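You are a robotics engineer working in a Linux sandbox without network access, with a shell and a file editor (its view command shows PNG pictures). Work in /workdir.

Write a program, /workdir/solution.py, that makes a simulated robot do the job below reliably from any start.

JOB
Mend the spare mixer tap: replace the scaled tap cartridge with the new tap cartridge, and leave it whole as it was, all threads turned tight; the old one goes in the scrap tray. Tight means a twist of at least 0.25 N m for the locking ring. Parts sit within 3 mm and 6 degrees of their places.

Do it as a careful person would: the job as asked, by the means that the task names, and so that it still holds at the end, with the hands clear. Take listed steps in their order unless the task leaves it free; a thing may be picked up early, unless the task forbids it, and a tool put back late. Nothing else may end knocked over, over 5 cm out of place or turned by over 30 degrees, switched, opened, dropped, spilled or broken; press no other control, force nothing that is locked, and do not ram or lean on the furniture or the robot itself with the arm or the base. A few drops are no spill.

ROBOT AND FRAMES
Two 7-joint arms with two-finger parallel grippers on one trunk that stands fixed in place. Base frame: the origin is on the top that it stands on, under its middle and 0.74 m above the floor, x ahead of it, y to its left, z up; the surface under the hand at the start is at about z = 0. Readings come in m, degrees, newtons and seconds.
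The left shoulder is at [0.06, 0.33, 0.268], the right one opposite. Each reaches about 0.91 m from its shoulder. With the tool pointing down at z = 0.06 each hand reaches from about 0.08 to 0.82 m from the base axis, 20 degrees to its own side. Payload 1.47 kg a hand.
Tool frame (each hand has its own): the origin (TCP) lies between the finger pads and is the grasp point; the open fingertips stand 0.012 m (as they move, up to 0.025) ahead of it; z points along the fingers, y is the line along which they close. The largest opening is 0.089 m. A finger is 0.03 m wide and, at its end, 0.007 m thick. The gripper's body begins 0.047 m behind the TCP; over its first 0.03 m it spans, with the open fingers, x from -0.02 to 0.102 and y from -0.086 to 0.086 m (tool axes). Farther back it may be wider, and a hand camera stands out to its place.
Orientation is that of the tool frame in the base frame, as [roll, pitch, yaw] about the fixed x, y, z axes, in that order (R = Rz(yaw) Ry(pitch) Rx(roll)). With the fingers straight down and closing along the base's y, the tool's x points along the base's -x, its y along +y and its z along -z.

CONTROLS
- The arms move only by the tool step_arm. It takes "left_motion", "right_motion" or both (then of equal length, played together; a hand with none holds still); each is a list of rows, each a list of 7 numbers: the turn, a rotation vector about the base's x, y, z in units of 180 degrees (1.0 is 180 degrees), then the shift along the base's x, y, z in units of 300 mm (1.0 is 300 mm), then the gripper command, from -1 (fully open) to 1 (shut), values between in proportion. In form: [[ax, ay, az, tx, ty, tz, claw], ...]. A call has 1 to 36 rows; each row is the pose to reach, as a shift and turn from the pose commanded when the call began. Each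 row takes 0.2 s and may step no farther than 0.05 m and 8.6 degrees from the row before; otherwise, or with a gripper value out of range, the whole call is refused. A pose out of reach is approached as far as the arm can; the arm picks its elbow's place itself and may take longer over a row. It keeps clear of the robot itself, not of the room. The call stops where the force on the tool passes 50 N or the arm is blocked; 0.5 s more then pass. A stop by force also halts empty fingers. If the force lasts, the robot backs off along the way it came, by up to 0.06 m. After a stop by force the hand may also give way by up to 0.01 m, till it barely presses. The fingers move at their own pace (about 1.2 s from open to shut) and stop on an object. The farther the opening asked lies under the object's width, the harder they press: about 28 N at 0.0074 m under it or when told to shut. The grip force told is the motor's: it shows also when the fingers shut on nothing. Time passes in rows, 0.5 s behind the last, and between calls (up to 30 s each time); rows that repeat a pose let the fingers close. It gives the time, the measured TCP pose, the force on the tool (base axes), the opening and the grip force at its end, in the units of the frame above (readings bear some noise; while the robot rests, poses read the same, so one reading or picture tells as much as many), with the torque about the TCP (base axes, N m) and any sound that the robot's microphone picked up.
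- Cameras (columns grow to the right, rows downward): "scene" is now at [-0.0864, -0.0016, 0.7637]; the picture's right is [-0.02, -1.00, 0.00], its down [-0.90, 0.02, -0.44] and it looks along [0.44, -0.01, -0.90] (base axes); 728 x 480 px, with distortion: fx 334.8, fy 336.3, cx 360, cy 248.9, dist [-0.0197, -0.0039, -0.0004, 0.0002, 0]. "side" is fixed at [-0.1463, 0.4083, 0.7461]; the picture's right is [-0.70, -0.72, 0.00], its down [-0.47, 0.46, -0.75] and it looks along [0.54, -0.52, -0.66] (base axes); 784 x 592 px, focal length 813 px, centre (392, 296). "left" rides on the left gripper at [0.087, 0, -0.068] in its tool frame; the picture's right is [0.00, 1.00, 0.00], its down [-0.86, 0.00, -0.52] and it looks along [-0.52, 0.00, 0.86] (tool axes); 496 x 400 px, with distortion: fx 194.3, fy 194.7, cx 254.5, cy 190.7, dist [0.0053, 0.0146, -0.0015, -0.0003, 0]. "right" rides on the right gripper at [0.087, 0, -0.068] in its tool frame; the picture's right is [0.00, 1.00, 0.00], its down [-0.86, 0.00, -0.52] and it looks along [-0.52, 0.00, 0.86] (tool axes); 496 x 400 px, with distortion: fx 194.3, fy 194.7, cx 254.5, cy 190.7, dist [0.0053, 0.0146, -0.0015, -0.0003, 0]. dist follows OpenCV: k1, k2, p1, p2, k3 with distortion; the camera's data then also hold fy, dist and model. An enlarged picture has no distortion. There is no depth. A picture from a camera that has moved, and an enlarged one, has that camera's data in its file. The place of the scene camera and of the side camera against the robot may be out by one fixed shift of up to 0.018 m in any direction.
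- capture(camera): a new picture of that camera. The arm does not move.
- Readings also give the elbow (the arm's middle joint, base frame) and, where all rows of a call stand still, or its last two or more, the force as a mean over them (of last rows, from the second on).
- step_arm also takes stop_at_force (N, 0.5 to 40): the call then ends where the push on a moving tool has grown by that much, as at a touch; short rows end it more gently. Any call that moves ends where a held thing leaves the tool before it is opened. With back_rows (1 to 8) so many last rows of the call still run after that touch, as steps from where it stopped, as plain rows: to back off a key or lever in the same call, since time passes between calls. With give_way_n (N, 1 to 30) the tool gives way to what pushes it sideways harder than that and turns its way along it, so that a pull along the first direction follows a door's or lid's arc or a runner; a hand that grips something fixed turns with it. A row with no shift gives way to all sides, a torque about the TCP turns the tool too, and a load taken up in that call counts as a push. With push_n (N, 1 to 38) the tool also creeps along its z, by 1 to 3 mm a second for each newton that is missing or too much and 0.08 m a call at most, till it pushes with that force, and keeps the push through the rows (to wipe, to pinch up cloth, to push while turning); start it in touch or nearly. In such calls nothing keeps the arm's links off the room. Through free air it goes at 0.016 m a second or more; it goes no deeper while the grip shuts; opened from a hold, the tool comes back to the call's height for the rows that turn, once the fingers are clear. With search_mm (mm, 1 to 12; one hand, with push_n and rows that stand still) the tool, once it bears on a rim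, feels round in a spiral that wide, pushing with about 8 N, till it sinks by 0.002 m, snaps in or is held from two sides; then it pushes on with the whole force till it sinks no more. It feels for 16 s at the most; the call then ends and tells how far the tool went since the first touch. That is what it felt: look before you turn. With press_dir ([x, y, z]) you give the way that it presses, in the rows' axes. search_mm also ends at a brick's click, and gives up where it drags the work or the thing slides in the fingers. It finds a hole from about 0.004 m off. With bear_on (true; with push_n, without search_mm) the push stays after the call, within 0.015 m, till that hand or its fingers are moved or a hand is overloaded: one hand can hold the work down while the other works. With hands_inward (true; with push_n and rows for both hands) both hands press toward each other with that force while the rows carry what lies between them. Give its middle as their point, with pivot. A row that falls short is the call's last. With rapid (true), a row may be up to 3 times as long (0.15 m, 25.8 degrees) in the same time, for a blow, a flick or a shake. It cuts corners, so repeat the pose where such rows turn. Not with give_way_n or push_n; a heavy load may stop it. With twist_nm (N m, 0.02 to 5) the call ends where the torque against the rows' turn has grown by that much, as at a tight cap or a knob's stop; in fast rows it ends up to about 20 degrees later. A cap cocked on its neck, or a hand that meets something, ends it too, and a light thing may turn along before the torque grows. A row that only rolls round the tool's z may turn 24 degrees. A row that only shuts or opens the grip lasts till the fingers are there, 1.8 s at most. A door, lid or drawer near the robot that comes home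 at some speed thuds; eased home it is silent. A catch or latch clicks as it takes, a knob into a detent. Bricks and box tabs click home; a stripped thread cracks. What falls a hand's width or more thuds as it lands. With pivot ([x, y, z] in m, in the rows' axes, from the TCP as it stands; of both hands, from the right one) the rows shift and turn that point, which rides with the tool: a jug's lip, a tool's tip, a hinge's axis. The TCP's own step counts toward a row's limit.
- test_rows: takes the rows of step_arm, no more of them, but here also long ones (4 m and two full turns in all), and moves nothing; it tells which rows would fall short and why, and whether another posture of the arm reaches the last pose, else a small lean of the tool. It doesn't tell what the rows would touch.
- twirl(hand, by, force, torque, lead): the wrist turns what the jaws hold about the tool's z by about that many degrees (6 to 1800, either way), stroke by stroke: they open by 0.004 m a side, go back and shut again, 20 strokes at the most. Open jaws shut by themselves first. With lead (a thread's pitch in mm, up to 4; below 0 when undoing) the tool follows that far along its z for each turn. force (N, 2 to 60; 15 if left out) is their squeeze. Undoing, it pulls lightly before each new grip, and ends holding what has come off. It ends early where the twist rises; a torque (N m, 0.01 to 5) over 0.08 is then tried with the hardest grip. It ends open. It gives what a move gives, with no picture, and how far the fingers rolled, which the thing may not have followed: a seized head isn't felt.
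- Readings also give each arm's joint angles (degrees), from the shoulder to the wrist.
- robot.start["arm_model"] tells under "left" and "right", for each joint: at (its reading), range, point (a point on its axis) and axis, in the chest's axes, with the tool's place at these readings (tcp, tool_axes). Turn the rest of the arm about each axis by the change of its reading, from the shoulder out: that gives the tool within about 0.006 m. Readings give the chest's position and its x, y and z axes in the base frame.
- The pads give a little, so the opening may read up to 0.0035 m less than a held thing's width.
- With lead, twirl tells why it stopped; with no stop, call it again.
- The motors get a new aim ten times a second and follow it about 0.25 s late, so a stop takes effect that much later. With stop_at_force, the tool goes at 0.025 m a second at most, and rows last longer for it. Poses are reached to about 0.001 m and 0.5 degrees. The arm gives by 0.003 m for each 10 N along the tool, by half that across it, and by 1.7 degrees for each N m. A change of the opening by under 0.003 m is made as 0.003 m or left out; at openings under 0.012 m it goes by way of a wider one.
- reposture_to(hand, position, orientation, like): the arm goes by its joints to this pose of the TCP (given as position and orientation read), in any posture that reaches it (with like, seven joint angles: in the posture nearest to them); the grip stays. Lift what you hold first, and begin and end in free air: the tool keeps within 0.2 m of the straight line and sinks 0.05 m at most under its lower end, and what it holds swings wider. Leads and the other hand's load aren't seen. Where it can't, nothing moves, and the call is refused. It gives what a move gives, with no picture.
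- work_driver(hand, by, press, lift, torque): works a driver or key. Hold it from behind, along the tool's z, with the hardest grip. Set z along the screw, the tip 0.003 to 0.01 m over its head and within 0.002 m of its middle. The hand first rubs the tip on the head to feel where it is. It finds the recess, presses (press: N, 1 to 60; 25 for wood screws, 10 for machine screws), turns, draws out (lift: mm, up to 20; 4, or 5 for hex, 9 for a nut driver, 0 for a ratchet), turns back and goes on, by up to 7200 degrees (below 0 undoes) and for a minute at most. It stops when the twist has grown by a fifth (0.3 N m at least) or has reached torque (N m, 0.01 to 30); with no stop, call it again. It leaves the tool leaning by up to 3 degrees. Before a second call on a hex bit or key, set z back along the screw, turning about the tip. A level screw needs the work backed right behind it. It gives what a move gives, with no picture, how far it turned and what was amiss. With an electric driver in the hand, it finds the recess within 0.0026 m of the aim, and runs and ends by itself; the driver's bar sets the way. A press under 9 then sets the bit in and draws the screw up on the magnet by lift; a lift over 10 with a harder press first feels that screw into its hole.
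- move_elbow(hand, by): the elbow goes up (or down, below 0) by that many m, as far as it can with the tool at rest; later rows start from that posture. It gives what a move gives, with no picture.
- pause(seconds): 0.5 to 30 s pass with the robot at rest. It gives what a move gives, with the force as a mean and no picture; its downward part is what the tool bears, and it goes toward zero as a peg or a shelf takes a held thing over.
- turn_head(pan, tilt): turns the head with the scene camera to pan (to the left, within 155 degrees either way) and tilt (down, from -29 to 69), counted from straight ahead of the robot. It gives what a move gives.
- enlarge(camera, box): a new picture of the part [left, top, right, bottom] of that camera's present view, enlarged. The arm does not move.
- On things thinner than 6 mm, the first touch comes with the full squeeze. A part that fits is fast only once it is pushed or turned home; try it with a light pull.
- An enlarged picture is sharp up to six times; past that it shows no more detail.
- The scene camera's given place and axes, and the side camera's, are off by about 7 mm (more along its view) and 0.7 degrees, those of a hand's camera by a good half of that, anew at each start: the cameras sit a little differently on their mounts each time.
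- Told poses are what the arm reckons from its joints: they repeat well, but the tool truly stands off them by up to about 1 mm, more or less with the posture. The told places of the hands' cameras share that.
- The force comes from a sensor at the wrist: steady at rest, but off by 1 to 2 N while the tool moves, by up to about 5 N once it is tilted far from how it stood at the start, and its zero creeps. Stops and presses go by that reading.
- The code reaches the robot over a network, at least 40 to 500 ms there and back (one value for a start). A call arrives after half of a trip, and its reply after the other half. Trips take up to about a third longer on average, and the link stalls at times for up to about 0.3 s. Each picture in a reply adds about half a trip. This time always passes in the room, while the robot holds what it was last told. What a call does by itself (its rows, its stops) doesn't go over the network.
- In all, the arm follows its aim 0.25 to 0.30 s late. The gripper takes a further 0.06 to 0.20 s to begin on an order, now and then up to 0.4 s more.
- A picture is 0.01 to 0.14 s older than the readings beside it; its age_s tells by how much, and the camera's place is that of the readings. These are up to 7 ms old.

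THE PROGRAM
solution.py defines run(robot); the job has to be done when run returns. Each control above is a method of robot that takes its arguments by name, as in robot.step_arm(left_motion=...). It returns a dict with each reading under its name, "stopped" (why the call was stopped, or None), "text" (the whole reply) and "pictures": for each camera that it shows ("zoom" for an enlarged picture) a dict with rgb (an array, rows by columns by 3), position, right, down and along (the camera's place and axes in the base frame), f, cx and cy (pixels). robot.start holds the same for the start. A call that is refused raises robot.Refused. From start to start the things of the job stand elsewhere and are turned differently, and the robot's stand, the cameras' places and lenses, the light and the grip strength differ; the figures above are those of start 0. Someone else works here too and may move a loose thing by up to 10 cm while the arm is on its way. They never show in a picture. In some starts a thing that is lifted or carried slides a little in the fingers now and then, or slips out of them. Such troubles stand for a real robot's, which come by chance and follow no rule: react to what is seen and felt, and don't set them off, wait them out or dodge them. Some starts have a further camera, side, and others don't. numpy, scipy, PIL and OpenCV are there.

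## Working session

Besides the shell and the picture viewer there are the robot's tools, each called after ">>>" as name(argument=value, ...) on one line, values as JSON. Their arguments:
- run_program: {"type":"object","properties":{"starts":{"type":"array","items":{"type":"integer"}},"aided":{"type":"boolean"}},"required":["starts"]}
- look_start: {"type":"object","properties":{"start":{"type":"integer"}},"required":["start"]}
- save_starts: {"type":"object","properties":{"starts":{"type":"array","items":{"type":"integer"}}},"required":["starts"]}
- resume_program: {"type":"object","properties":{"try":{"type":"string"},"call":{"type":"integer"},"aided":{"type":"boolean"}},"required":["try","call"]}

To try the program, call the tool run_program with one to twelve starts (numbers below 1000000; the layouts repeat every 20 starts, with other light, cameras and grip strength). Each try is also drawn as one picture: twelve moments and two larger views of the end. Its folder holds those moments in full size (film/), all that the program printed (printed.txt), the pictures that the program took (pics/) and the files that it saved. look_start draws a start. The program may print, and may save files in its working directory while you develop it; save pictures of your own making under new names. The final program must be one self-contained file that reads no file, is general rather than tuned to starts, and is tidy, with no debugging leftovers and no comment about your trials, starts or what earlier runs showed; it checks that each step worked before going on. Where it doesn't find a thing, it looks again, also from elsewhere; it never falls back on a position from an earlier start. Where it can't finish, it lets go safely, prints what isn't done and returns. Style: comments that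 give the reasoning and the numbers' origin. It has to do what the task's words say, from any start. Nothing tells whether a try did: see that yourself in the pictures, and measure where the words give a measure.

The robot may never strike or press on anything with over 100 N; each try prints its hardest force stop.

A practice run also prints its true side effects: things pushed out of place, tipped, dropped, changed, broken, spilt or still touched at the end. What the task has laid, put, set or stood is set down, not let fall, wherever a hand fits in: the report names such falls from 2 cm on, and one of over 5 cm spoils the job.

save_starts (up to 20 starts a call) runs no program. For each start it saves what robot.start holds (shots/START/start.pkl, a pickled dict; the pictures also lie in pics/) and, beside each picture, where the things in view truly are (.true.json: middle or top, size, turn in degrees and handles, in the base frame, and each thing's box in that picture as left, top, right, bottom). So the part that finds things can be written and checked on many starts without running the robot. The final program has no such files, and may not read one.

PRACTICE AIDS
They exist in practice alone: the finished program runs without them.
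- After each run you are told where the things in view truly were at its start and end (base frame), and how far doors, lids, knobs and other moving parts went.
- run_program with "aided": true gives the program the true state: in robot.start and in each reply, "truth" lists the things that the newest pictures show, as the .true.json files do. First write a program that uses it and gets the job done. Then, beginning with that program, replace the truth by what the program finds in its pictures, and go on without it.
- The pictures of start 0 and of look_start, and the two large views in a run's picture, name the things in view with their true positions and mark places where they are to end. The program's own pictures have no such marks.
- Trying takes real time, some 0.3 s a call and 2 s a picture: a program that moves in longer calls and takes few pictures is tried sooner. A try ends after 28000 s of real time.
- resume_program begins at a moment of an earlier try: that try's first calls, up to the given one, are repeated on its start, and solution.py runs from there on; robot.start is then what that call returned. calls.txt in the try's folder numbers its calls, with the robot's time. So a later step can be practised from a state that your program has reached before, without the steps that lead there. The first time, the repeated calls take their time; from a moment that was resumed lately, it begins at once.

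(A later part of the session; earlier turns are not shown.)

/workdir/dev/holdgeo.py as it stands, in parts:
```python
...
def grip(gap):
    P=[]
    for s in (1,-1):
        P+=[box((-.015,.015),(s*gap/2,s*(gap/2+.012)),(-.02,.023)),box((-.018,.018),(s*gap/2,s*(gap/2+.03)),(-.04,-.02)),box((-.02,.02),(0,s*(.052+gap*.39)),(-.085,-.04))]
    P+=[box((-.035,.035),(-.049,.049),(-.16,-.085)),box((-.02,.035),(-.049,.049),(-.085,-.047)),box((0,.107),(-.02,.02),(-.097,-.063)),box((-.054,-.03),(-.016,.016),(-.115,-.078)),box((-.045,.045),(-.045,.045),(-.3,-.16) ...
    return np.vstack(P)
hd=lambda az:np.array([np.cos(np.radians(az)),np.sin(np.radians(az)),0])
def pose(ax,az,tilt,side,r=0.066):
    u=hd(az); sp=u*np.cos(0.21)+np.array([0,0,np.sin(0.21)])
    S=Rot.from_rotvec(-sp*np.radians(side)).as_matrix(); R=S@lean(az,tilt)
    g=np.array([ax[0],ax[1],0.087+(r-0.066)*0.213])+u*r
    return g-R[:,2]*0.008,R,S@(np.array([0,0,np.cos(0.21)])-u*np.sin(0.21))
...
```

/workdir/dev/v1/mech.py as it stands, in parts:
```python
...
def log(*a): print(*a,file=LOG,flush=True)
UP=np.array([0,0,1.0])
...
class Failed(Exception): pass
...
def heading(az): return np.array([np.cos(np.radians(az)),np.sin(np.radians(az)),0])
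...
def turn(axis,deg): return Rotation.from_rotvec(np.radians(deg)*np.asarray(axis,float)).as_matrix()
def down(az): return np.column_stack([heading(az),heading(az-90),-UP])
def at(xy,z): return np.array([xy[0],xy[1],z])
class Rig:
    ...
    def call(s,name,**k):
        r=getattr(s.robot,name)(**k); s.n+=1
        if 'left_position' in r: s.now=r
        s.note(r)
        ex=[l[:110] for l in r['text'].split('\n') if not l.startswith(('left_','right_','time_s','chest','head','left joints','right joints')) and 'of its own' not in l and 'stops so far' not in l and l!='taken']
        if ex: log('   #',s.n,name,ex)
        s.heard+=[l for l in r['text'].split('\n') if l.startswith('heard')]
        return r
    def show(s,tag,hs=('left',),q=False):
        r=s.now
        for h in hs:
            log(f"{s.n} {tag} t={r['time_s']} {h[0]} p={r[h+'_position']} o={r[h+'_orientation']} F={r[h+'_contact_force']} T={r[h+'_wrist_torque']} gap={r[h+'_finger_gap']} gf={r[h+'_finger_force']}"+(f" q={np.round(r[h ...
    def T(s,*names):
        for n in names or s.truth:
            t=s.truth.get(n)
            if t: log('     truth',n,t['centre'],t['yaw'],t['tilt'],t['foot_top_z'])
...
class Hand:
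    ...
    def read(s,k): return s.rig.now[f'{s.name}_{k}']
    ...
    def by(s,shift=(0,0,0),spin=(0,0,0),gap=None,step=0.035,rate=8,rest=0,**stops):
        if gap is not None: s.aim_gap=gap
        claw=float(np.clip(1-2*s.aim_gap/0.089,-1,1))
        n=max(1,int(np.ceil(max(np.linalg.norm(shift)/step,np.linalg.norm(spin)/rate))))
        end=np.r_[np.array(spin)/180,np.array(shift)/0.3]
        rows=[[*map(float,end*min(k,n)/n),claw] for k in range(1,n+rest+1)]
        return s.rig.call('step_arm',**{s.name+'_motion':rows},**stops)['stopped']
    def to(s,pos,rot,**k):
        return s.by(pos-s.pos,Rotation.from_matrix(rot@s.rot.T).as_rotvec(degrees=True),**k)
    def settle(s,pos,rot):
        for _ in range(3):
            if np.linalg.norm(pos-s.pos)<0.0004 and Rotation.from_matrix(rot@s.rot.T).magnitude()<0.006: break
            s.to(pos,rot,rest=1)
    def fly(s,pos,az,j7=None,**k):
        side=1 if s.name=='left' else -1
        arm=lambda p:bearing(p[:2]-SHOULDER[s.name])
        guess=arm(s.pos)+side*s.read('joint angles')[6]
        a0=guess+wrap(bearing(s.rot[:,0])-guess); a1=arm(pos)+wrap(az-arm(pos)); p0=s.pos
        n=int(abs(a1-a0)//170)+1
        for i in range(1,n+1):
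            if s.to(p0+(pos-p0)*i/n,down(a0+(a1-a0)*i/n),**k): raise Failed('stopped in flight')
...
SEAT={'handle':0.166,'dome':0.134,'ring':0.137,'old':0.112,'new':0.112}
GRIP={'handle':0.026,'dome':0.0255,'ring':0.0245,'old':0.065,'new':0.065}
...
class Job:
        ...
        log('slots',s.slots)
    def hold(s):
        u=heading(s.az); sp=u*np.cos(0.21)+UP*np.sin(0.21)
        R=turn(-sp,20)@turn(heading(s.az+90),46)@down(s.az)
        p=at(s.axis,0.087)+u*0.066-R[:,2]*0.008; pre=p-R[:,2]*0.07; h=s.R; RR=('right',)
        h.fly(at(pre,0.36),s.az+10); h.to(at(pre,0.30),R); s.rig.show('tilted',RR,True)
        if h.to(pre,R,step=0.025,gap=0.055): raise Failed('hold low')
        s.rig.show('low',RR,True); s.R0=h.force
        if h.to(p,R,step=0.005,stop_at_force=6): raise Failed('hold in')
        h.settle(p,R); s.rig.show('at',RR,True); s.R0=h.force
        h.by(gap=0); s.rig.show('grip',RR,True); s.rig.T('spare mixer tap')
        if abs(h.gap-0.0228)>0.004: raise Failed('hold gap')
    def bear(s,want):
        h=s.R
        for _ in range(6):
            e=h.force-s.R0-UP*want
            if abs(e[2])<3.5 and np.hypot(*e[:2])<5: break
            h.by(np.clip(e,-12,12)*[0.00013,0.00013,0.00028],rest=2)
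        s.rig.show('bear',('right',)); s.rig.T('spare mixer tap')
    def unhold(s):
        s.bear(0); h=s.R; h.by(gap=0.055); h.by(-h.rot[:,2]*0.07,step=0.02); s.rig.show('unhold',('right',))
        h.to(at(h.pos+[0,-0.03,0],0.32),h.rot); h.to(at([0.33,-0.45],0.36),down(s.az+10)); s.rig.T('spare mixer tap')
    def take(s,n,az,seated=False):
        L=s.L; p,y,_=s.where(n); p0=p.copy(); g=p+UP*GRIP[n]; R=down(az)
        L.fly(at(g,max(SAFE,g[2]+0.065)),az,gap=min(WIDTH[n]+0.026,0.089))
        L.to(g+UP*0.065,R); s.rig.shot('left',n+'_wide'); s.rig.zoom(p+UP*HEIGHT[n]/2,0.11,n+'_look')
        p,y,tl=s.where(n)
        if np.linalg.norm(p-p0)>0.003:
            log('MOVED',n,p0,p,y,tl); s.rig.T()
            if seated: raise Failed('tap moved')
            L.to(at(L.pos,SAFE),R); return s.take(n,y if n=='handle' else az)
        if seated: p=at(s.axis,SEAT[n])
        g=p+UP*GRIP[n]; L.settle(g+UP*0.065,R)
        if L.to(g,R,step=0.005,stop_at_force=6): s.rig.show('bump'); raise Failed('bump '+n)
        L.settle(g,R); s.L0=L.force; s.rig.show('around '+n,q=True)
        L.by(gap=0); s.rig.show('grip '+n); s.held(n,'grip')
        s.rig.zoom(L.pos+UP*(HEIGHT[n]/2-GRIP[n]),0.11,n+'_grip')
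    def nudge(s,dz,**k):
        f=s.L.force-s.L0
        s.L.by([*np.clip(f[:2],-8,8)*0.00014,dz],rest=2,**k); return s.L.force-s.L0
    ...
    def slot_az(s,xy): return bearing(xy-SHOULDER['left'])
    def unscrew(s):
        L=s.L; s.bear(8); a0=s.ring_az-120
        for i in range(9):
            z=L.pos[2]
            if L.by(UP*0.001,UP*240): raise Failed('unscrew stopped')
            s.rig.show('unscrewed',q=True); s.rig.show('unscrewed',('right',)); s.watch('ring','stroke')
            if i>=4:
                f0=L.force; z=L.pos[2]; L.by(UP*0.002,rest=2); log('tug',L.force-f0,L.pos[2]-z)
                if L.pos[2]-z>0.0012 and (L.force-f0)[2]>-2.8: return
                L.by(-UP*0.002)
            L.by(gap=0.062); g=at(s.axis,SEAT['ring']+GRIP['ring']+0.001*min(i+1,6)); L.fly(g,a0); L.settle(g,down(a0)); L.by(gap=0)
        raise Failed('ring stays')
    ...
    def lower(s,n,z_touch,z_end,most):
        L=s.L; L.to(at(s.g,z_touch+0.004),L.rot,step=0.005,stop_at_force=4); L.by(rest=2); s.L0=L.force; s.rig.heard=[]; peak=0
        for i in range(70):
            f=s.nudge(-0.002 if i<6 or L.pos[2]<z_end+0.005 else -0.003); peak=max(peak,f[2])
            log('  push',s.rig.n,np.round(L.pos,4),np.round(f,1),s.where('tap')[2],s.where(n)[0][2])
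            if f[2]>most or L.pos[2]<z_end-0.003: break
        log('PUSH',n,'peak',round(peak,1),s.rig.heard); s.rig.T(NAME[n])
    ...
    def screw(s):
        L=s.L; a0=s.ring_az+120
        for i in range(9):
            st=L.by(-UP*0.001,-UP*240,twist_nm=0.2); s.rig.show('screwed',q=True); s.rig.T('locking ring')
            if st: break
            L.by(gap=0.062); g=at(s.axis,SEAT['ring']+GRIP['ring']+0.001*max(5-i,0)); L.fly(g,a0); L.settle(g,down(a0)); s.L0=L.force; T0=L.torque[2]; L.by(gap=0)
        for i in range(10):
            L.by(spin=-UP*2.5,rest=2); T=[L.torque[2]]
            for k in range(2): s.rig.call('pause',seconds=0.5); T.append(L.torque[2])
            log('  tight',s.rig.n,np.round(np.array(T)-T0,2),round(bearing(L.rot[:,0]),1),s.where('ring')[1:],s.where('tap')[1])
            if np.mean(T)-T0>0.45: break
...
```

View /workdir/pics/a.png

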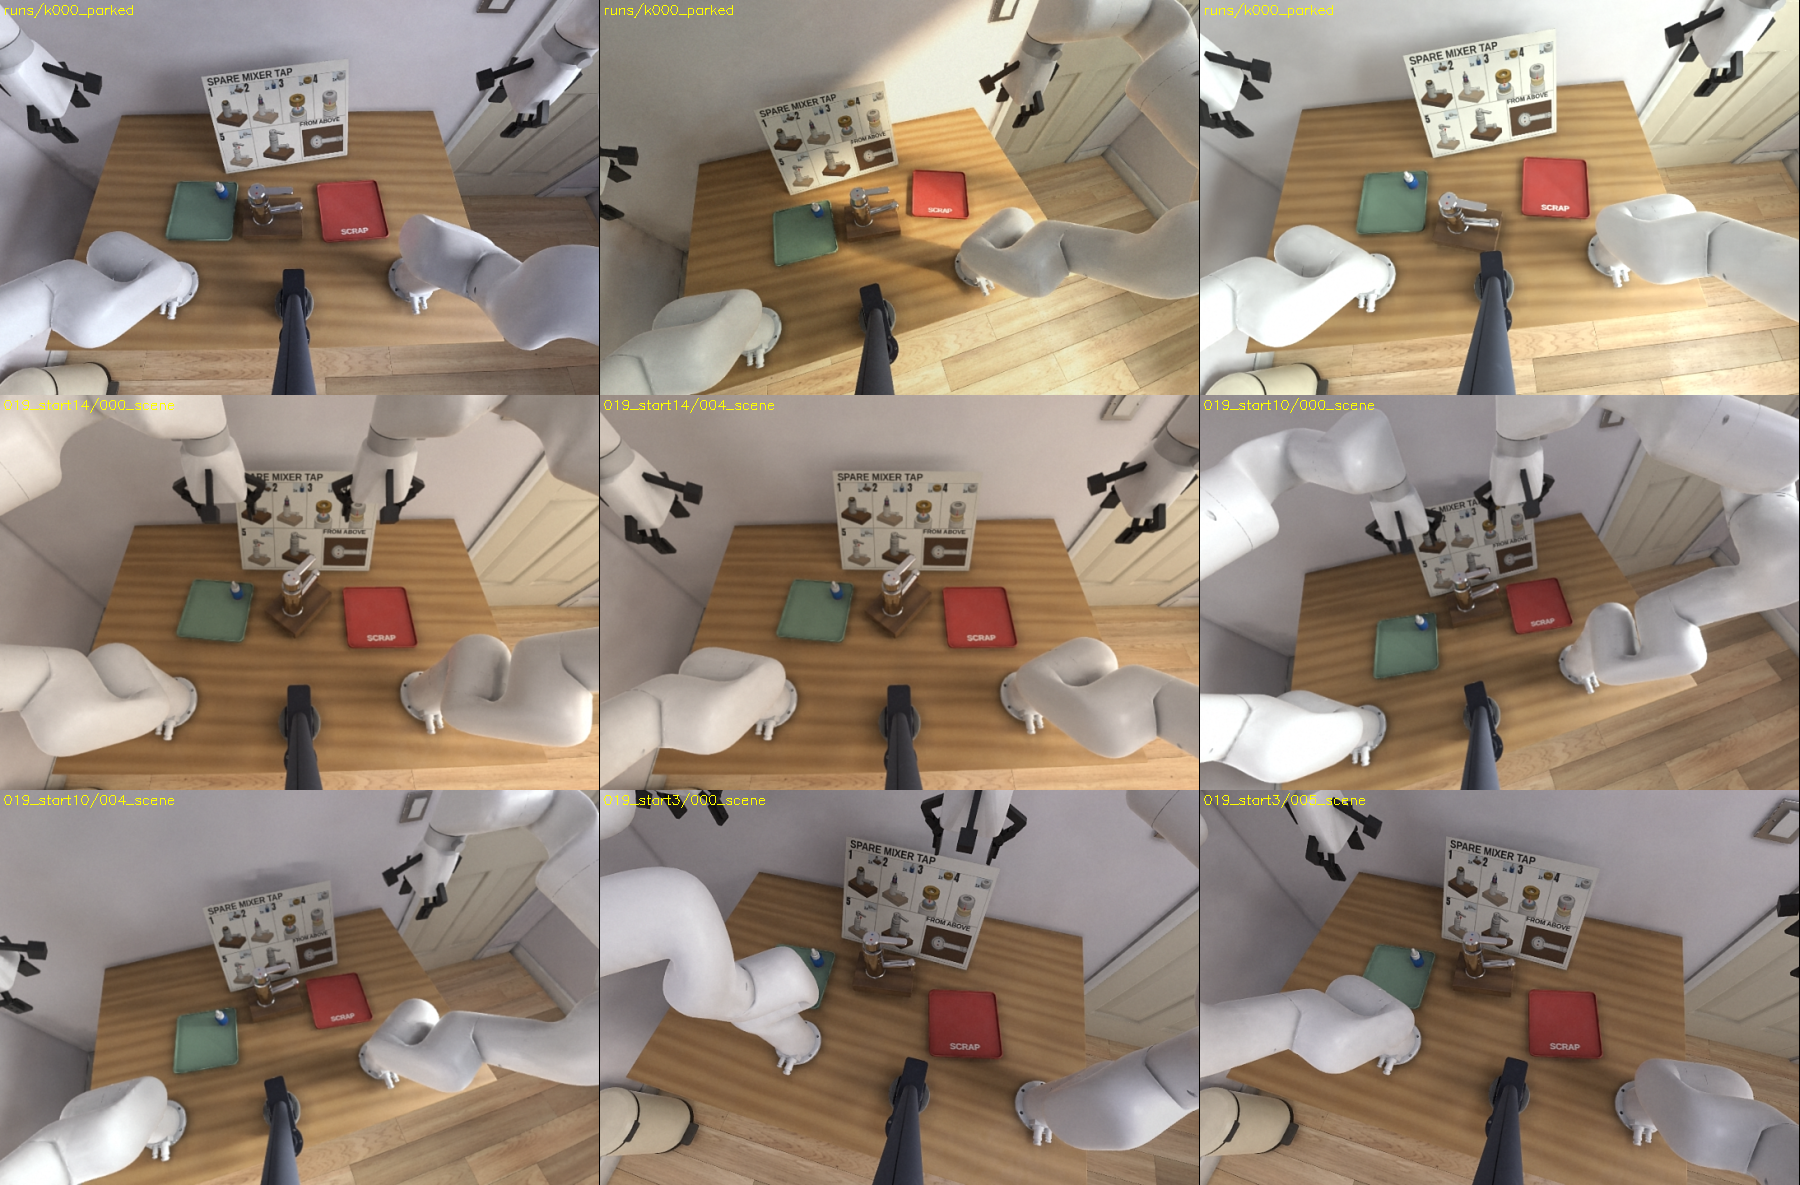

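```bash
cd /workdir; python3 - <<'E' | tail -n 24
import sys; sys.path.insert(0,'/workdir/dev')
from holdgeo import *
def leaf(lf):
    c=np.array(lf['centre']); u=hd(lf['yaw']); v=hd(lf['yaw']+90)
    return cKDTree(np.array([[c[0],c[1],0]+u*s+v*(-0.096+0.135*t)+[0,0,0.265*t] for s in np.linspace(-.21,.21,85) for t in np.linspace(0,1,60)]))
for i,(a,y,lf) in enumerate(ax):
    L=leaf(lf); out=[]
    for tilt,side in ((46,-35),(46,-25),(46,22),(46,26),(46,35)):
        p2,R2,_=pose(a,y,tilt,side); g=grip(0.045)[::3]@R2.T+p2
        c0=L.query(g)[0].min(); g=g-R2[:,2]*0.05
        out.append((round(c0,3),round(min(L.query(g+d*(0.4*hd(y)+[0,0,1]))[0].min() for d in (0,0.05,0.1,0.15)),3)))
    print(i,y,np.array(out).tolist())
E
```

```text
165 [0.217, 0.217, 0.192]
170 [0.191, 0.191, 0.171]
175 [0.165, 0.165, 0.152]
180 [0.139, 0.139, 0.138]
0 -90.0 [[0.186, 0.218], [0.183, 0.213], [0.163, 0.174], [0.16, 0.17], [0.155, 0.161]]
1 -110.0 [[0.201, 0.239], [0.199, 0.234], [0.186, 0.204], [0.184, 0.2], [0.179, 0.192]]
2 -109.0 [[0.245, 0.283], [0.243, 0.278], [0.23, 0.25], [0.228, 0.246], [0.224, 0.238]]
3 -83.0 [[0.062, 0.084], [0.065, 0.084], [0.051, 0.052], [0.049, 0.048], [0.042, 0.037]]
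4 -84.0 [[0.091, 0.12], [0.094, 0.12], [0.071, 0.077], [0.069, 0.073], [0.063, 0.062]]
5 -96.0 [[0.202, 0.234], [0.199, 0.229], [0.179, 0.19], [0.176, 0.186], [0.171, 0.177]]
6 -92.0 [[0.09, 0.12], [0.089, 0.115], [0.065, 0.073], [0.062, 0.068], [0.057, 0.059]]
7 -96.0 [[0.195, 0.227], [0.192, 0.222], [0.173, 0.185], [0.17, 0.18], [0.165, 0.171]]
8 -77.0 [[0.18, 0.205], [0.183, 0.205], [0.174, 0.171], [0.172, 0.167], [0.165, 0.157]]
9 -76.0 [[0.104, 0.12], [0.106, 0.121], [0.099, 0.096], [0.096, 0.092], [0.077, 0.068]]
10 -90.0 [[0.08, 0.108], [0.083, 0.108], [0.058, 0.065], [0.056, 0.061], [0.05, 0.051]]
11 -107.0 [[0.261, 0.3], [0.26, 0.295], [0.248, 0.268], [0.246, 0.264], [0.242, 0.256]]
12 -97.0 [[0.254, 0.288], [0.252, 0.283], [0.234, 0.249], [0.231, 0.244], [0.227, 0.236]]
13 -104.0 [[0.265, 0.295], [0.263, 0.289], [0.239, 0.25], [0.237, 0.245], [0.232, 0.236]]
14 -41.0 [[0.021, 0.017], [0.019, 0.015], [0.002, 0.002], [0.002, 0.002], [0.003, 0.001]]
15 -89.0 [[0.285, 0.312], [0.283, 0.307], [0.256, 0.265], [0.254, 0.26], [0.249, 0.251]]
16 -85.0 [[0.128, 0.153], [0.131, 0.153], [0.113, 0.116], [0.112, 0.113], [0.104, 0.101]]
17 -100.0 [[0.184, 0.216], [0.181, 0.21], [0.161, 0.171], [0.158, 0.167], [0.153, 0.158]]
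18 -85.0 [[0.185, 0.205], [0.188, 0.205], [0.177, 0.176], [0.174, 0.172], [0.163, 0.157]]
19 -87.0 [[0.216, 0.244], [0.214, 0.24], [0.19, 0.198], [0.187, 0.193], [0.182, 0.184]]
```

```bash
cd /workdir; sed -n '/inhand ring over n=260/,/tight 330/p' runs/018_start0/log.txt | cut -c1-175 | grep -v "commanded pose"; sed -n '/inhand new over/,/PUSH new/p' runs/018_start7/log.txt | cut -c1-120
```

```text
   inhand ring over n=260 t=425.8 at [-0.2 -0.3 24.4] tilt 0 yaw -156 gap 0.048
  push 269 [0.2465 0.0868 0.1975] [-0.1  0.1  0.5] 0 0.173
  push 270 [0.2466 0.0871 0.1953] [0.  0.1 0.2] 0 0.171
  push 271 [0.2466 0.0869 0.1937] [-0.5  0.   0.5] 0 0.17
  push 272 [0.2457 0.087  0.1912] [-0.2 -0.1  0.1] 0 0.167
  push 273 [0.2459 0.0869 0.1889] [-0.3  0.4  0.1] 0 0.165
  push 274 [0.246  0.0868 0.1876] [-0.3  0.   0.1] 0 0.163
  push 275 [0.246  0.0869 0.1841] [-0.4 -0.3  0.3] 0 0.16
  push 276 [0.2462 0.0869 0.1815] [-0.3  0.2  0.3] 0 0.157
  push 277 [0.2464 0.0866 0.1782] [0.  0.4 0.5] 0 0.154
  push 278 [0.2462 0.0866 0.1754] [0.  0.1 0.1] 0 0.151
  push 279 [0.2463 0.0865 0.1753] [-2.7  2.9  7.6] 0 0.151
PUSH ring peak 7.6 []
     truth locking ring [0.246, 0.086, 0.16] -89.0 0 [0.151, 0.169]
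280 screwed t=453.8 l p=[0.2459, 0.087, 0.1709] o=[-179.9, -0.1, -172.5] F=[-3.1, 0.2, 0.1] T=[0.04, -0.03, 0.0] gap=0.048 gf=27.5 q=[41, -29, 11, 154, 7, 55, -125]
     truth locking ring [0.246, 0.087, 0.156] 31.0 0 [0.147, 0.165]
288 screwed t=474.1 l p=[0.246, 0.0865, 0.1649] o=[179.7, 0.0, -172.6] F=[-0.6, -0.2, 0.6] T=[0.02, -0.1, 0.03] gap=0.0476 gf=27.8 q=[41, -28, 11, 154, 6, 54, -125]
     truth locking ring [0.246, 0.087, 0.151] 150.0 0 [0.142, 0.16]
295 screwed t=493.4 l p=[0.2456, 0.0866, 0.1647] o=[-179.8, 0.1, -172.7] F=[-4.7, -0.3, 1.6] T=[0.01, -0.12, 0.03] gap=0.0476 gf=27.9 q=[41, -29, 12, 154, 7, 54, -126]
     truth locking ring [0.246, 0.087, 0.15] -91.0 0 [0.141, 0.159]
300 screwed t=511.2 l p=[0.2454, 0.0862, 0.1632] o=[179.7, -0.1, -172.9] F=[-4.1, -3.4, 0.8] T=[0.06, -0.07, 0.03] gap=0.048 gf=27.1 q=[42, -28, 11, 154, 6, 54, -125]
     truth locking ring [0.246, 0.087, 0.149] 29.0 0 [0.14, 0.158]
306 screwed t=530.1 l p=[0.2455, 0.0862, 0.1627] o=[179.6, 0.0, -172.8] F=[-5.3, -0.5, 1.3] T=[-0.03, -0.12, 0.03] gap=0.0476 gf=27.6 q=[42, -28, 10, 154, 6, 54, -125]
     truth locking ring [0.246, 0.087, 0.148] 149.0 0 [0.139, 0.157]
311 screwed t=548.3 l p=[0.2455, 0.0864, 0.1617] o=[-179.7, 0.1, -173.0] F=[-0.9, -3.4, 0.4] T=[-0.24, -0.05, 0.03] gap=0.0472 gf=26.9 q=[44, -28, 9, 155, 5, 53, -125]
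     truth locking ring [0.246, 0.087, 0.147] -92.0 0 [0.138, 0.156]
319 screwed t=569.2 l p=[0.2455, 0.0864, 0.1599] o=[-180.0, 0.0, -172.5] F=[-1.0, -0.6, 1.3] T=[0.47, -0.04, 0.16] gap=0.048 gf=27.2 q=[44, -28, 8, 155, 5, 53, -124]
     truth locking ring [0.246, 0.087, 0.146] 28.0 0 [0.137, 0.155]
327 screwed t=583.9 l p=[0.246, 0.0867, 0.1616] o=[-179.9, -0.1, 66.2] F=[2.7, -1.9, 0.1] T=[-0.07, -0.05, 0.04] gap=0.0472 gf=26.2 q=[-3, -45, 52, 152, 38, 65, 87]
     truth locking ring [0.246, 0.087, 0.146] 32.0 0 [0.137, 0.155]
  tight 330 [ 0.01 -0.08  0.1 ] 63.5 (30.0, 0) -90.0
   inhand new over n=207 t=368.6 at [ 1.8 -0.2 64.9] tilt 0 yaw 29 gap 0.0235
SLID [ 0.0015  0.0003 -0.0649]
  push 215 [ 0.3    -0.0306  0.2151] [-0.1 -0.1 -0.2] 0 0.15
  push 216 [ 0.3004 -0.0307  0.2125] [-0.2 -0.2 -0.1] 0 0.148
  push 217 [ 0.3002 -0.0307  0.2108] [ 0.  -0.2 -0.4] 0 0.146
  push 218 [ 0.3003 -0.0305  0.2097] [-1.4  1.7  3.1] 0 0.145
  push 219 [ 0.3003 -0.0305  0.2096] [-1.4  1.9  5.1] 0 0.145
  push 220 [ 0.3002 -0.0305  0.2096] [-0.8  1.9  8.4] 0 0.145
  push 221 [ 0.3005 -0.0309  0.2087] [-1.7  1.8 12.7] 0 0.144
  push 222 [ 0.3006 -0.0312  0.2066] [-0.7  1.7 13.9] 0 0.142
  push 223 [ 0.3006 -0.0311  0.2039] [-1.1  2.1 14.9] 0 0.139
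  push 224 [ 0.3007 -0.031   0.2039] [-2.8  2.8 20.2] 0 0.139
  push 225 [ 0.3009 -0.0309  0.2013] [-1.4  2.  20.2] 0 0.137
  push 226 [ 0.3007 -0.0308  0.1988] [-1.5  2.2 20.4] 0 0.134
  push 227 [ 0.3007 -0.0312  0.196 ] [-2.   2.4 20.7] 0 0.131
  push 228 [ 0.3005 -0.0308  0.1932] [-0.1  1.3 19.8] 0 0.128
  push 229 [ 0.3007 -0.0304  0.1901] [-0.1 -0.2 19.4] 0 0.125
  push 230 [ 0.3007 -0.0309  0.1866] [-1.1  1.8 20.3] 0 0.122
  push 231 [ 0.3006 -0.0304  0.184 ] [-0.5  0.1 19.7] 0 0.119
  push 232 [ 0.3006 -0.0305  0.1806] [-0.1 -0.1 19.4] 0 0.116
  push 233 [ 0.3005 -0.0305  0.1789] [-0.1 -0.2 19.7] 0 0.114
  push 234 [ 0.3007 -0.0305  0.1769] [-0.4  0.  19.8] 0 0.112
  push 235 [ 0.3007 -0.0307  0.1769] [-1.7  1.8 24.5] 0 0.112
  push 236 [ 0.3007 -0.0308  0.1768] [-3.2  3.3 28.4] 0 0.112
  push 237 [ 0.3006 -0.0309  0.1767] [-1.8  3.6 29.8] 0 0.112
  push 238 [ 0.3008 -0.0306  0.1754] [-2.9  3.  32.6] 0 0.112
  push 239 [ 0.3008 -0.0306  0.1754] [-1.6  2.8 34.8] 0 0.112
  push 240 [ 0.3008 -0.0307  0.1754] [-3.3  4.8 39.1] 0 0.112
PUSH new peak 39.1 []
```

```bash
cd /workdir/dev/v1; python3 - <<'E'
s=open('mech.py').read()
i=s.index("    def hold(s):"); j=s.index("    def bear(s,want):")
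s=s[:i]+'''    def hold(s):
        u=heading(s.az); sp=u*np.cos(0.21)+UP*np.sin(0.21); h=s.R; RR=('right',)
        h.fly(at([0.36,-0.2],0.36),s.az+10 if s.az<-65 else -70)
        for tilt,side in ([(46,-35),(46,-25)] if s.az>-65 else [])+[(46,26),(46,35),(45,45),(42,60),(39,60)]:
            R=turn(-sp,side)@turn(heading(s.az+90),tilt)@down(s.az)
            p=at(s.axis,0.087)+u*0.066-R[:,2]*0.008; pre=p-R[:,2]*0.05
            out=u*0.35+heading(s.az+90)*np.sign(side)*max(0,abs(side)-28)/55+UP
            way=[pre+out*0.16,pre+out*0.08,pre,p,p-UP*0.008]
            rv=Rotation.from_matrix(R@h.rot.T).as_rotvec(degrees=True)/180
            r=s.rig.call('test_rows',right_motion=[[*map(float,rv),*map(float,(q-h.pos)/0.3),0.0] for q in way])
            if 'every row is in reach' in r['text']: break
        log('HOLD',tilt,side); s.way=way
        h.to(way[0],R,gap=0.045); s.rig.show('tilted',RR,True)
        if h.to(pre,R,step=0.025): raise Failed('hold low')
        s.rig.show('low',RR,True); s.R0=h.force
        if h.to(p,R,step=0.005,stop_at_force=6): raise Failed('hold in')
        h.settle(p,R); s.rig.show('at',RR,True); s.R0=h.force
        h.by(gap=0); s.rig.show('grip',RR,True); s.rig.T('spare mixer tap')
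        if abs(h.gap-0.0228)>0.004: raise Failed('hold gap')
'''+s[j:]
i=s.index("        s.bear(0); h=s.R; h.by(gap=0.055)"); j=s.index("    def take(")
s=s[:i]+'''        s.bear(0); h=s.R; h.by(gap=0.045); h.to(s.way[2],h.rot,step=0.02); s.rig.show('unhold',('right',))
        h.to(s.way[0],h.rot); h.to(at([0.33,-0.45],0.36),down(-70)); s.rig.T('spare mixer tap')
'''+s[j:]
# one-call return stroke
s=s.replace("    def unscrew(s):",'''    def regrip(s,spin,z,az):
        L=s.L; d=(at(s.axis,z)-L.pos)/0.3; op=1-2*0.06/0.089; n=int(np.ceil(abs(spin)/20))
        rows=[[0,0,0,0,0,0,op]]+[[0,0,spin/180*k/n,0,0,0,op] for k in range(1,n+1)]
        rows+=[[0,0,spin/180,*map(float,d),op]]*2
        s.rig.call('step_arm',left_motion=rows); L.aim_gap=0.06
        L.to(at(s.axis,z),down(az),rest=1); s.L0=L.force; s.T0=L.torque[2]; L.by(gap=0)
    def unscrew(s):''')
s=s.replace("if L.by(UP*0.001,UP*240): raise","if (L.by(UP*0.001,UP*240) if i==0 else L.by(spin=UP*240,rate=16)): raise")
s=s.replace("L.by(gap=0.062); g=at(s.axis,SEAT['ring']+GRIP['ring']+0.001*min(i+1,6)); L.fly(g,a0); L.settle(g,down(a0)); L.by(gap=0)","s.regrip(-240,SEAT['ring']+GRIP['ring']+0.001*min(i+1,6),a0)")
s=s.replace("L.by(gap=0.062); g=at(s.axis,SEAT['ring']+GRIP['ring']+0.001*max(5-i,0)); L.fly(g,a0); L.settle(g,down(a0)); s.L0=L.force; T0=L.torque[2]; L.by(gap=0)","s.regrip(240,SEAT['ring']+GRIP['ring']+0.001*max(5-i,0),a0); T0=s.T0")
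s=s.replace("        L=s.L; a0=s.ring_az+120\n","        L=s.L; a0=s.ring_az+120; T0=L.torque[2]\n")
s=s.replace("if f[2]>most or L.pos[2]<z_end-0.003: break","""if n=='ring' and f[2]>most and L.pos[2]>z_end+0.003 and i<30:
                L.by(spin=UP*15); L.by(spin=-UP*15); log('  wiggle',L.pos,L.force-s.L0); s.nudge(0.001); continue
            if f[2]>most or L.pos[2]<z_end-0.003: break""")
s=s.replace("        for i in range(10):\n            L.by(spin=-UP*2.5,rest=2)","        for i in range(7):\n            L.by(spin=-UP*2.5,rest=2)")
open('mech.py','w').write(s)
E
cp mech.py /workdir/solution.py; python3 -c "import ast;ast.parse(open('/workdir/solution.py').read())"
```

```text
(no output)
```

>>> run_program(starts=[1,3,4,5,6,8,10,11,12,13,14,17], aided=true)

```text
start 1: the program ran to its end; ended at 751 s after 441 calls; force stops 0; side effects: none; picture: runs/020_start1/film.png
truly, at the start (base frame, m): spare mixer tap middle [0.292, 0.102, 0.074], turned -110.0 degrees; new tap cartridge middle [0.399, 0.294, 0.042], turned -99.0 degrees; dome cover middle [0.303, 0.13, 0.148], turned -110.0 degrees; tap handle middle [0.291, 0.098, 0.182], turned -110.0 degrees; scrap tray top [0.337, -0.158, 0.004], turned -90.0 degrees; leaflet middle [0.596, 0.117, 0.133], turned -90.0 degrees
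truly, at the end (base frame, m): spare mixer tap middle [0.292, 0.101, 0.074], turned -110.0 degrees; new tap cartridge middle [0.303, 0.129, 0.15], turned 20.0 degrees; dome cover middle [0.303, 0.13, 0.148], turned -112.0 degrees; tap handle middle [0.291, 0.098, 0.182], turned -110.0 degrees; scaled tap cartridge middle [0.338, -0.157, 0.042], turned -140.0 degrees; scrap tray top [0.337, -0.158, 0.004], turned -90.0 degrees; parts tray middle [0.348, 0.358, 0.006], turned -100.0 degrees

start 3: the program ran to its end; ended at 722 s after 456 calls; force stops 0; side effects: none; picture: runs/020_start3/film.png
truly, at the start (base frame, m): spare mixer tap middle [0.322, 0.151, 0.074], turned -83.0 degrees; new tap cartridge middle [0.315, 0.37, 0.042], turned -85.0 degrees; dome cover middle [0.318, 0.181, 0.148], turned -83.0 degrees; tap handle middle [0.322, 0.147, 0.182], turned -83.0 degrees; scrap tray top [0.234, -0.105, 0.004], turned -78.0 degrees; leaflet middle [0.514, 0.119, 0.133], turned -92.0 degrees
truly, at the end (base frame, m): spare mixer tap middle [0.322, 0.151, 0.074], turned -83.0 degrees; new tap cartridge middle [0.318, 0.181, 0.15], turned 61.0 degrees; dome cover middle [0.318, 0.181, 0.148], turned -83.0 degrees; tap handle middle [0.322, 0.148, 0.182], turned -83.0 degrees; scaled tap cartridge middle [0.234, -0.105, 0.042], turned -140.0 degrees; scrap tray top [0.234, -0.105, 0.004], turned -78.0 degrees; parts tray middle [0.242, 0.42, 0.006], turned -84.0 degrees

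start 4: the program ran to its end; ended at 561 s after 332 calls; force stops 0; side effects: none; picture: runs/020_start4/film.png
truly, at the start (base frame, m): spare mixer tap middle [0.315, -0.009, 0.074], turned -84.0 degrees; new tap cartridge middle [0.323, 0.209, 0.042], turned -80.0 degrees; dome cover middle [0.312, 0.021, 0.148], turned -84.0 degrees; tap handle middle [0.316, -0.012, 0.182], turned -84.0 degrees; scrap tray top [0.258, -0.227, 0.004], turned -88.0 degrees; leaflet middle [0.515, 0.048, 0.133], turned -85.0 degrees; parts tray middle [0.259, 0.254, 0.006], turned -80.0 degrees; scrap tray middle [0.258, -0.227, 0.006], turned -88.0 degrees
truly, at the end (base frame, m): spare mixer tap middle [0.315, -0.009, 0.074], turned -84.0 degrees; new tap cartridge middle [0.312, 0.021, 0.15], turned 65.0 degrees; locking ring middle [0.312, 0.021, 0.146], turned 34.0 degrees; dome cover middle [0.49, 0.335, 0.014], turned 161.0 degrees; tap handle middle [0.308, 0.448, 0.016], turned 100.0 degrees; scaled tap cartridge middle [0.259, -0.226, 0.042], turned -139.0 degrees; scrap tray top [0.258, -0.227, 0.004], turned -88.0 degrees; parts tray middle [0.257, 0.254, 0.006], turned -80.0 degrees; leaflet middle [0.539, 0.054, 0.133], turned -92.0 degrees; scrap tray middle [0.258, -0.227, 0.006], turned -88.0 degrees
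FAILED bump dome

start 5: the program ran to its end; ended at 698 s after 463 calls; force stops 0; side effects: none; picture: runs/020_start5/film.png
truly, at the start (base frame, m): spare mixer tap middle [0.261, 0.042, 0.074], turned -96.0 degrees; new tap cartridge middle [0.377, 0.239, 0.042], turned -77.0 degrees; dome cover middle [0.264, 0.072, 0.148], turned -96.0 degrees; tap handle middle [0.261, 0.039, 0.182], turned -96.0 degrees; scrap tray top [0.309, -0.178, 0.004], turned -94.0 degrees; scrap tray middle [0.309, -0.178, 0.006], turned -94.0 degrees; leaflet middle [0.568, 0.146, 0.133], turned -87.0 degrees; parts tray middle [0.311, 0.281, 0.006], turned -77.0 degrees
truly, at the end (base frame, m): spare mixer tap middle [0.261, 0.042, 0.074], turned -96.0 degrees; new tap cartridge middle [0.264, 0.072, 0.15], turned 57.0 degrees; dome cover middle [0.264, 0.072, 0.148], turned -87.0 degrees; tap handle middle [0.261, 0.039, 0.182], turned -95.0 degrees; scaled tap cartridge middle [0.307, -0.177, 0.042], turned -140.0 degrees; scrap tray top [0.309, -0.178, 0.004], turned -94.0 degrees; parts tray middle [0.311, 0.281, 0.006], turned -77.0 degrees

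start 6: the program ran to its end; ended at 448 s after 254 calls; force stops 0; side effects: none; picture: runs/020_start6/film.png
truly, at the start (base frame, m): spare mixer tap middle [0.406, 0.09, 0.074], turned -92.0 degrees; new tap cartridge middle [0.39, 0.26, 0.042], turned -92.0 degrees; dome cover middle [0.407, 0.12, 0.148], turned -92.0 degrees; tap handle middle [0.406, 0.086, 0.182], turned -92.0 degrees; scrap tray top [0.33, -0.172, 0.004], turned -111.0 degrees; scrap tray middle [0.33, -0.172, 0.006], turned -111.0 degrees; parts tray middle [0.337, 0.316, 0.006], turned -92.0 degrees; leaflet middle [0.597, 0.145, 0.133], turned -89.0 degrees
truly, at the end (base frame, m): spare mixer tap middle [0.406, 0.09, 0.074], turned -91.0 degrees; new tap cartridge middle [0.407, 0.12, 0.15], turned 47.0 degrees; locking ring middle [0.316, 0.328, 0.013], turned -34.0 degrees; dome cover middle [0.244, 0.119, 0.014], turned 160.0 degrees; tap handle middle [0.484, 0.457, 0.016], turned 101.0 degrees; scaled tap cartridge middle [0.33, -0.172, 0.042], turned -139.0 degrees; scrap tray top [0.33, -0.172, 0.004], turned -111.0 degrees; parts tray middle [0.338, 0.316, 0.006], turned -92.0 degrees; leaflet middle [0.597, 0.145, 0.133], turned -89.0 degrees
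FAILED LOST ring up

start 8: the program ran to its end; ended at 686 s after 377 calls; force stops 0; side effects: none; picture: runs/020_start8/film.png
truly, at the start (base frame, m): spare mixer tap middle [0.263, 0.054, 0.074], turned -77.0 degrees; new tap cartridge middle [0.388, 0.231, 0.042], turned -88.0 degrees; dome cover middle [0.256, 0.083, 0.148], turned -77.0 degrees; tap handle middle [0.264, 0.051, 0.182], turned -77.0 degrees; scrap tray top [0.358, -0.222, 0.004], turned -95.0 degrees; scrap tray middle [0.358, -0.222, 0.006], turned -95.0 degrees; leaflet middle [0.613, 0.121, 0.133], turned -94.0 degrees; parts tray middle [0.331, 0.284, 0.006], turned -88.0 degrees
truly, at the end (base frame, m): spare mixer tap middle [0.263, 0.055, 0.074], turned -76.0 degrees; new tap cartridge middle [0.257, 0.084, 0.15], turned 65.0 degrees; dome cover middle [0.256, 0.084, 0.148], turned -76.0 degrees; tap handle middle [0.308, 0.446, 0.016], turned 98.0 degrees; scaled tap cartridge middle [0.358, -0.221, 0.042], turned -139.0 degrees; scrap tray top [0.358, -0.222, 0.004], turned -95.0 degrees; parts tray middle [0.331, 0.284, 0.006], turned -88.0 degrees; scrap tray middle [0.358, -0.222, 0.006], turned -95.0 degrees; leaflet middle [0.613, 0.121, 0.133], turned -94.0 degrees
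FAILED LOST handle up

start 10: the program ran to its end; ended at 639 s after 425 calls; force stops 0; side effects: none; picture: runs/020_start10/film.png
truly, at the start (base frame, m): spare mixer tap middle [0.351, -0.065, 0.074], turned -90.0 degrees; new tap cartridge middle [0.328, 0.123, 0.042], turned -97.0 degrees; dome cover middle [0.351, -0.035, 0.148], turned -90.0 degrees; tap handle middle [0.351, -0.069, 0.182], turned -90.0 degrees; scrap tray top [0.296, -0.281, 0.004], turned -96.0 degrees; leaflet middle [0.539, -0.126, 0.133], turned -89.0 degrees; parts tray middle [0.28, 0.184, 0.006], turned -97.0 degrees; scrap tray middle [0.296, -0.281, 0.006], turned -96.0 degrees
truly, at the end (base frame, m): spare mixer tap middle [0.352, -0.065, 0.074], turned -90.0 degrees; new tap cartridge middle [0.351, -0.035, 0.15], turned 43.0 degrees; dome cover middle [0.351, -0.035, 0.148], turned -92.0 degrees; tap handle middle [0.351, -0.069, 0.182], turned -90.0 degrees; scaled tap cartridge middle [0.296, -0.282, 0.042], turned -140.0 degrees; scrap tray top [0.296, -0.281, 0.004], turned -96.0 degrees; scrap tray middle [0.296, -0.281, 0.006], turned -96.0 degrees; parts tray middle [0.28, 0.185, 0.006], turned -97.0 degrees

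start 11: the program ran to its end; ended at 678 s after 428 calls; force stops 0; side effects: none; picture: runs/020_start11/film.png
truly, at the start (base frame, m): spare mixer tap middle [0.168, 0.056, 0.074], turned -107.0 degrees; new tap cartridge middle [0.333, 0.225, 0.042], turned -93.0 degrees; dome cover middle [0.177, 0.085, 0.148], turned -107.0 degrees; tap handle middle [0.167, 0.053, 0.182], turned -107.0 degrees; scrap tray top [0.28, -0.212, 0.004], turned -99.0 degrees; leaflet middle [0.549, -0.033, 0.133], turned -82.0 degrees; scrap tray middle [0.28, -0.212, 0.006], turned -99.0 degrees; parts tray middle [0.281, 0.283, 0.006], turned -93.0 degrees
truly, at the end (base frame, m): spare mixer tap middle [0.168, 0.056, 0.074], turned -107.0 degrees; new tap cartridge middle [0.177, 0.085, 0.15], turned 31.0 degrees; dome cover middle [0.177, 0.085, 0.148], turned -98.0 degrees; tap handle middle [0.167, 0.053, 0.182], turned -107.0 degrees; scaled tap cartridge middle [0.281, -0.212, 0.042], turned -140.0 degrees; scrap tray top [0.28, -0.212, 0.004], turned -99.0 degrees; parts tray middle [0.281, 0.283, 0.006], turned -93.0 degrees; scrap tray middle [0.28, -0.212, 0.006], turned -99.0 degrees

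start 12: the program ran to its end; ended at 679 s after 434 calls; force stops 0; side effects: none; picture: runs/020_start12/film.png
truly, at the start (base frame, m): spare mixer tap middle [0.173, 0.06, 0.074], turned -97.0 degrees; new tap cartridge middle [0.357, 0.219, 0.042], turned -89.0 degrees; dome cover middle [0.177, 0.09, 0.148], turned -97.0 degrees; tap handle middle [0.173, 0.056, 0.182], turned -97.0 degrees; scrap tray top [0.278, -0.205, 0.004], turned -88.0 degrees; leaflet middle [0.544, 0.043, 0.133], turned -82.0 degrees; parts tray middle [0.301, 0.273, 0.006], turned -89.0 degrees; scrap tray middle [0.278, -0.205, 0.006], turned -88.0 degrees
truly, at the end (base frame, m): spare mixer tap middle [0.173, 0.06, 0.074], turned -97.0 degrees; new tap cartridge middle [0.177, 0.09, 0.15], turned 44.0 degrees; dome cover middle [0.177, 0.09, 0.148], turned -96.0 degrees; tap handle middle [0.173, 0.057, 0.182], turned -97.0 degrees; scaled tap cartridge middle [0.278, -0.205, 0.042], turned -139.0 degrees; scrap tray top [0.278, -0.205, 0.004], turned -88.0 degrees; parts tray middle [0.301, 0.273, 0.006], turned -89.0 degrees; scrap tray middle [0.278, -0.205, 0.006], turned -88.0 degrees

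start 13: the program ran to its end; ended at 744 s after 426 calls; force stops 0; side effects: none; picture: runs/020_start13/film.png
truly, at the start (base frame, m): spare mixer tap middle [0.234, 0.003, 0.074], turned -104.0 degrees; new tap cartridge middle [0.427, 0.195, 0.042], turned -96.0 degrees; dome cover middle [0.241, 0.032, 0.148], turned -104.0 degrees; tap handle middle [0.233, 0.0, 0.182], turned -104.0 degrees; scrap tray top [0.37, -0.26, 0.004], turned -88.0 degrees; leaflet middle [0.606, -0.1, 0.133], turned -96.0 degrees; scrap tray middle [0.37, -0.26, 0.006], turned -88.0 degrees; parts tray middle [0.378, 0.255, 0.006], turned -96.0 degrees
truly, at the end (base frame, m): spare mixer tap middle [0.234, 0.003, 0.074], turned -104.0 degrees; new tap cartridge middle [0.241, 0.032, 0.15], turned 30.0 degrees; dome cover middle [0.241, 0.032, 0.148], turned -105.0 degrees; tap handle middle [0.227, 0.002, 0.182], turned -115.0 degrees; scaled tap cartridge middle [0.37, -0.26, 0.042], turned -139.0 degrees; scrap tray top [0.37, -0.26, 0.004], turned -88.0 degrees; scrap tray middle [0.37, -0.26, 0.006], turned -88.0 degrees; parts tray middle [0.398, 0.256, 0.006], turned -97.0 degrees

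start 14: the program ran to its end; ended at 714 s after 429 calls; force stops 0; side effects: none; picture: runs/020_start14/film.png
truly, at the start (base frame, m): spare mixer tap middle [0.335, -0.008, 0.074], turned -41.0 degrees; new tap cartridge middle [0.378, 0.184, 0.042], turned -97.0 degrees; dome cover middle [0.312, 0.012, 0.148], turned -41.0 degrees; tap handle middle [0.337, -0.01, 0.182], turned -41.0 degrees; scrap tray top [0.295, -0.245, 0.004], turned -91.0 degrees; leaflet middle [0.566, -0.036, 0.133], turned -92.0 degrees; scrap tray middle [0.295, -0.245, 0.006], turned -91.0 degrees; parts tray middle [0.33, 0.245, 0.006], turned -97.0 degrees
truly, at the end (base frame, m): spare mixer tap middle [0.335, -0.008, 0.074], turned -41.0 degrees; new tap cartridge middle [0.312, 0.012, 0.15], turned 92.0 degrees; dome cover middle [0.312, 0.012, 0.148], turned -40.0 degrees; tap handle middle [0.337, -0.01, 0.182], turned -41.0 degrees; scaled tap cartridge middle [0.294, -0.245, 0.042], turned -141.0 degrees; scrap tray top [0.295, -0.245, 0.004], turned -91.0 degrees; parts tray middle [0.34, 0.245, 0.006], turned -96.0 degrees; scrap tray middle [0.295, -0.245, 0.006], turned -91.0 degrees

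start 17: the program ran to its end; ended at 804 s after 431 calls; force stops 0; side effects: none; picture: runs/020_start17/film.png
truly, at the start (base frame, m): spare mixer tap middle [0.272, -0.056, 0.074], turned -100.0 degrees; new tap cartridge middle [0.351, 0.161, 0.042], turned -98.0 degrees; dome cover middle [0.277, -0.026, 0.148], turned -100.0 degrees; tap handle middle [0.271, -0.059, 0.182], turned -100.0 degrees; scrap tray top [0.303, -0.32, 0.004], turned -63.0 degrees; leaflet middle [0.562, -0.142, 0.133], turned -92.0 degrees; parts tray middle [0.304, 0.223, 0.006], turned -98.0 degrees; scrap tray middle [0.303, -0.32, 0.006], turned -63.0 degrees
truly, at the end (base frame, m): spare mixer tap middle [0.272, -0.056, 0.074], turned -100.0 degrees; new tap cartridge middle [0.277, -0.026, 0.15], turned 32.0 degrees; dome cover middle [0.277, -0.026, 0.148], turned -100.0 degrees; tap handle middle [0.271, -0.059, 0.182], turned -100.0 degrees; scaled tap cartridge middle [0.303, -0.32, 0.042], turned -140.0 degrees; scrap tray top [0.303, -0.32, 0.004], turned -63.0 degrees; scrap tray middle [0.303, -0.32, 0.006], turned -63.0 degrees; parts tray middle [0.305, 0.223, 0.006], turned -98.0 degrees
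```

```bash
cd /workdir; for s in 1 3 4 5 6 8 10 11 12 13 14 17; do echo "== $s: $(grep -hE "^(HOLD|PULL|PUSH|PRESS)" runs/020_start$s/log.txt | sed "s/'heard: //g; s/ peak//; s/\[\]//; s/[]'[]//g" | paste -sd';')"; grep -hE "MOVED|SLID|LOST|FAILED|thud|left the tool|out of reach|crack" runs/020_start$s/log.txt | cut -c1-170 | head -8; done
```

```text
== 1: HOLD 46 26;PULL handle 14.0 pop;PULL dome 8.1 pop;PULL old 10.1 ;PUSH new 38.0 ;PUSH ring 8.3 ;PUSH dome 15.6 ;PRESS dome 18.2 snap;PUSH handle 24.6 ;PRESS handle 23.3 snap
== 3: HOLD 46 26;PULL handle 8.1 pop;PULL dome 11.1 pop;PULL old 6.7 ;PUSH new 38.2 ;PUSH ring 10.6 ;PUSH dome 15.3 ;PRESS dome 20.5 snap;PUSH handle 22.4 snap
== 4: HOLD 46 26;PULL handle 7.8 pop;PULL dome 5.0 pop;PULL old 8.2 ;PUSH new 37.6 ;PUSH ring 7.3 
SLID [ 0.001   0.0013 -0.0647]
FAILED bump dome
== 5: HOLD 46 26;PULL handle 15.4 pop;PULL dome 10.7 pop;PULL old 14.1 ;PUSH new 39.6 ;PUSH ring 14.1 ;PUSH dome 19.1 snap;PUSH handle 24.9 ;PRESS handle 27.2 snap
SLID [ 0.00031972  0.00157252 -0.0321    ]
== 6: HOLD 46 26;PULL handle 17.7 pop;PULL dome 10.3 pop;PULL old 11.2 ;PUSH new 39.1 
   # 251 step_arm ['stopped in row 5 (left hand): the held thing left the tool; the commanded pose is now the measured one']
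FAILED LOST ring up
== 8: HOLD 46 26;PULL handle 10.6 pop;PULL dome 8.7 pop;PULL old 6.8 ;PUSH new 39.5 ;PUSH ring 12.5 ;PUSH dome 15.4 ;PRESS dome 16.5 snap
   # 374 step_arm ['stopped in row 5 (left hand): the held thing left the tool; the commanded pose is now the measured one']
FAILED LOST handle up
== 10: HOLD 46 26;PULL handle 12.2 pop;PULL dome 9.8 pop;PULL old 9.0 ;PUSH new 38.6 ;PUSH ring 9.0 ;PUSH dome 16.9 ;PRESS dome 19.5 snap;PUSH handle 25.7 snap
SLID [-0.0006 -0.0016 -0.0255]
== 11: HOLD 42 60;PULL handle 10.5 pop;PULL dome 13.6 pop;PULL old 10.2 ;PUSH new 36.6 ;PUSH ring 7.9 ;PUSH dome 17.6 ;PRESS dome 21.2 snap;PUSH handle 25.6 snap
   # 378 step_arm ['stopped in row 3 (left hand): the held thing left the tool; the commanded pose is now the measured one']
== 12: HOLD 46 35;PULL handle 17.7 pop;PULL dome 10.3 pop;PULL old 9.7 ;PUSH new 37.3 ;PUSH ring 8.6 ;PUSH dome 18.9 ;PRESS dome 14.5 snap;PUSH handle 22.2 ;PRESS handle 29.5 snap
== 13: HOLD 46 35;PULL handle 14.0 pop;PULL dome 8.7 pop;PULL old 15.1 ;PUSH new 40.4 ;PUSH ring 10.5 ;PUSH dome 17.8 ;PRESS dome 19.1 snap;PUSH handle 22.4 ;PRESS handle 25.4 snap
SLID [-0.0014 -0.0007 -0.0306]
== 14: HOLD 46 -35;PULL handle 17.6 pop;PULL dome 7.9 pop;PULL old 13.6 ;PUSH new 39.1 ;PUSH ring 7.9 ;PUSH dome 14.8 snap;PUSH handle 23.1 ;PRESS handle 29.1 snap
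== 17: HOLD 46 26;PULL handle 9.8 pop;PULL dome 5.1 pop;PULL old 10.5 ;PUSH new 39.0 ;PUSH ring 8.1 ;PUSH dome 17.2 ;PRESS dome 16.1 snap;PUSH handle 26.0 snap
   # 178 step_arm ['left hand out of reach, approached as far as the arm can: row 9 (row 9: the arm is stretched; short by 0.011 m']
   # 184 step_arm ['left hand out of reach, approached as far as the arm can: row 4 (row 4: the arm is stretched; short by 0.029 m']
MOVED handle [0.45481721 0.24900894 0.        ] [0.50491972 0.20662748 0.        ] 95.0 0
```

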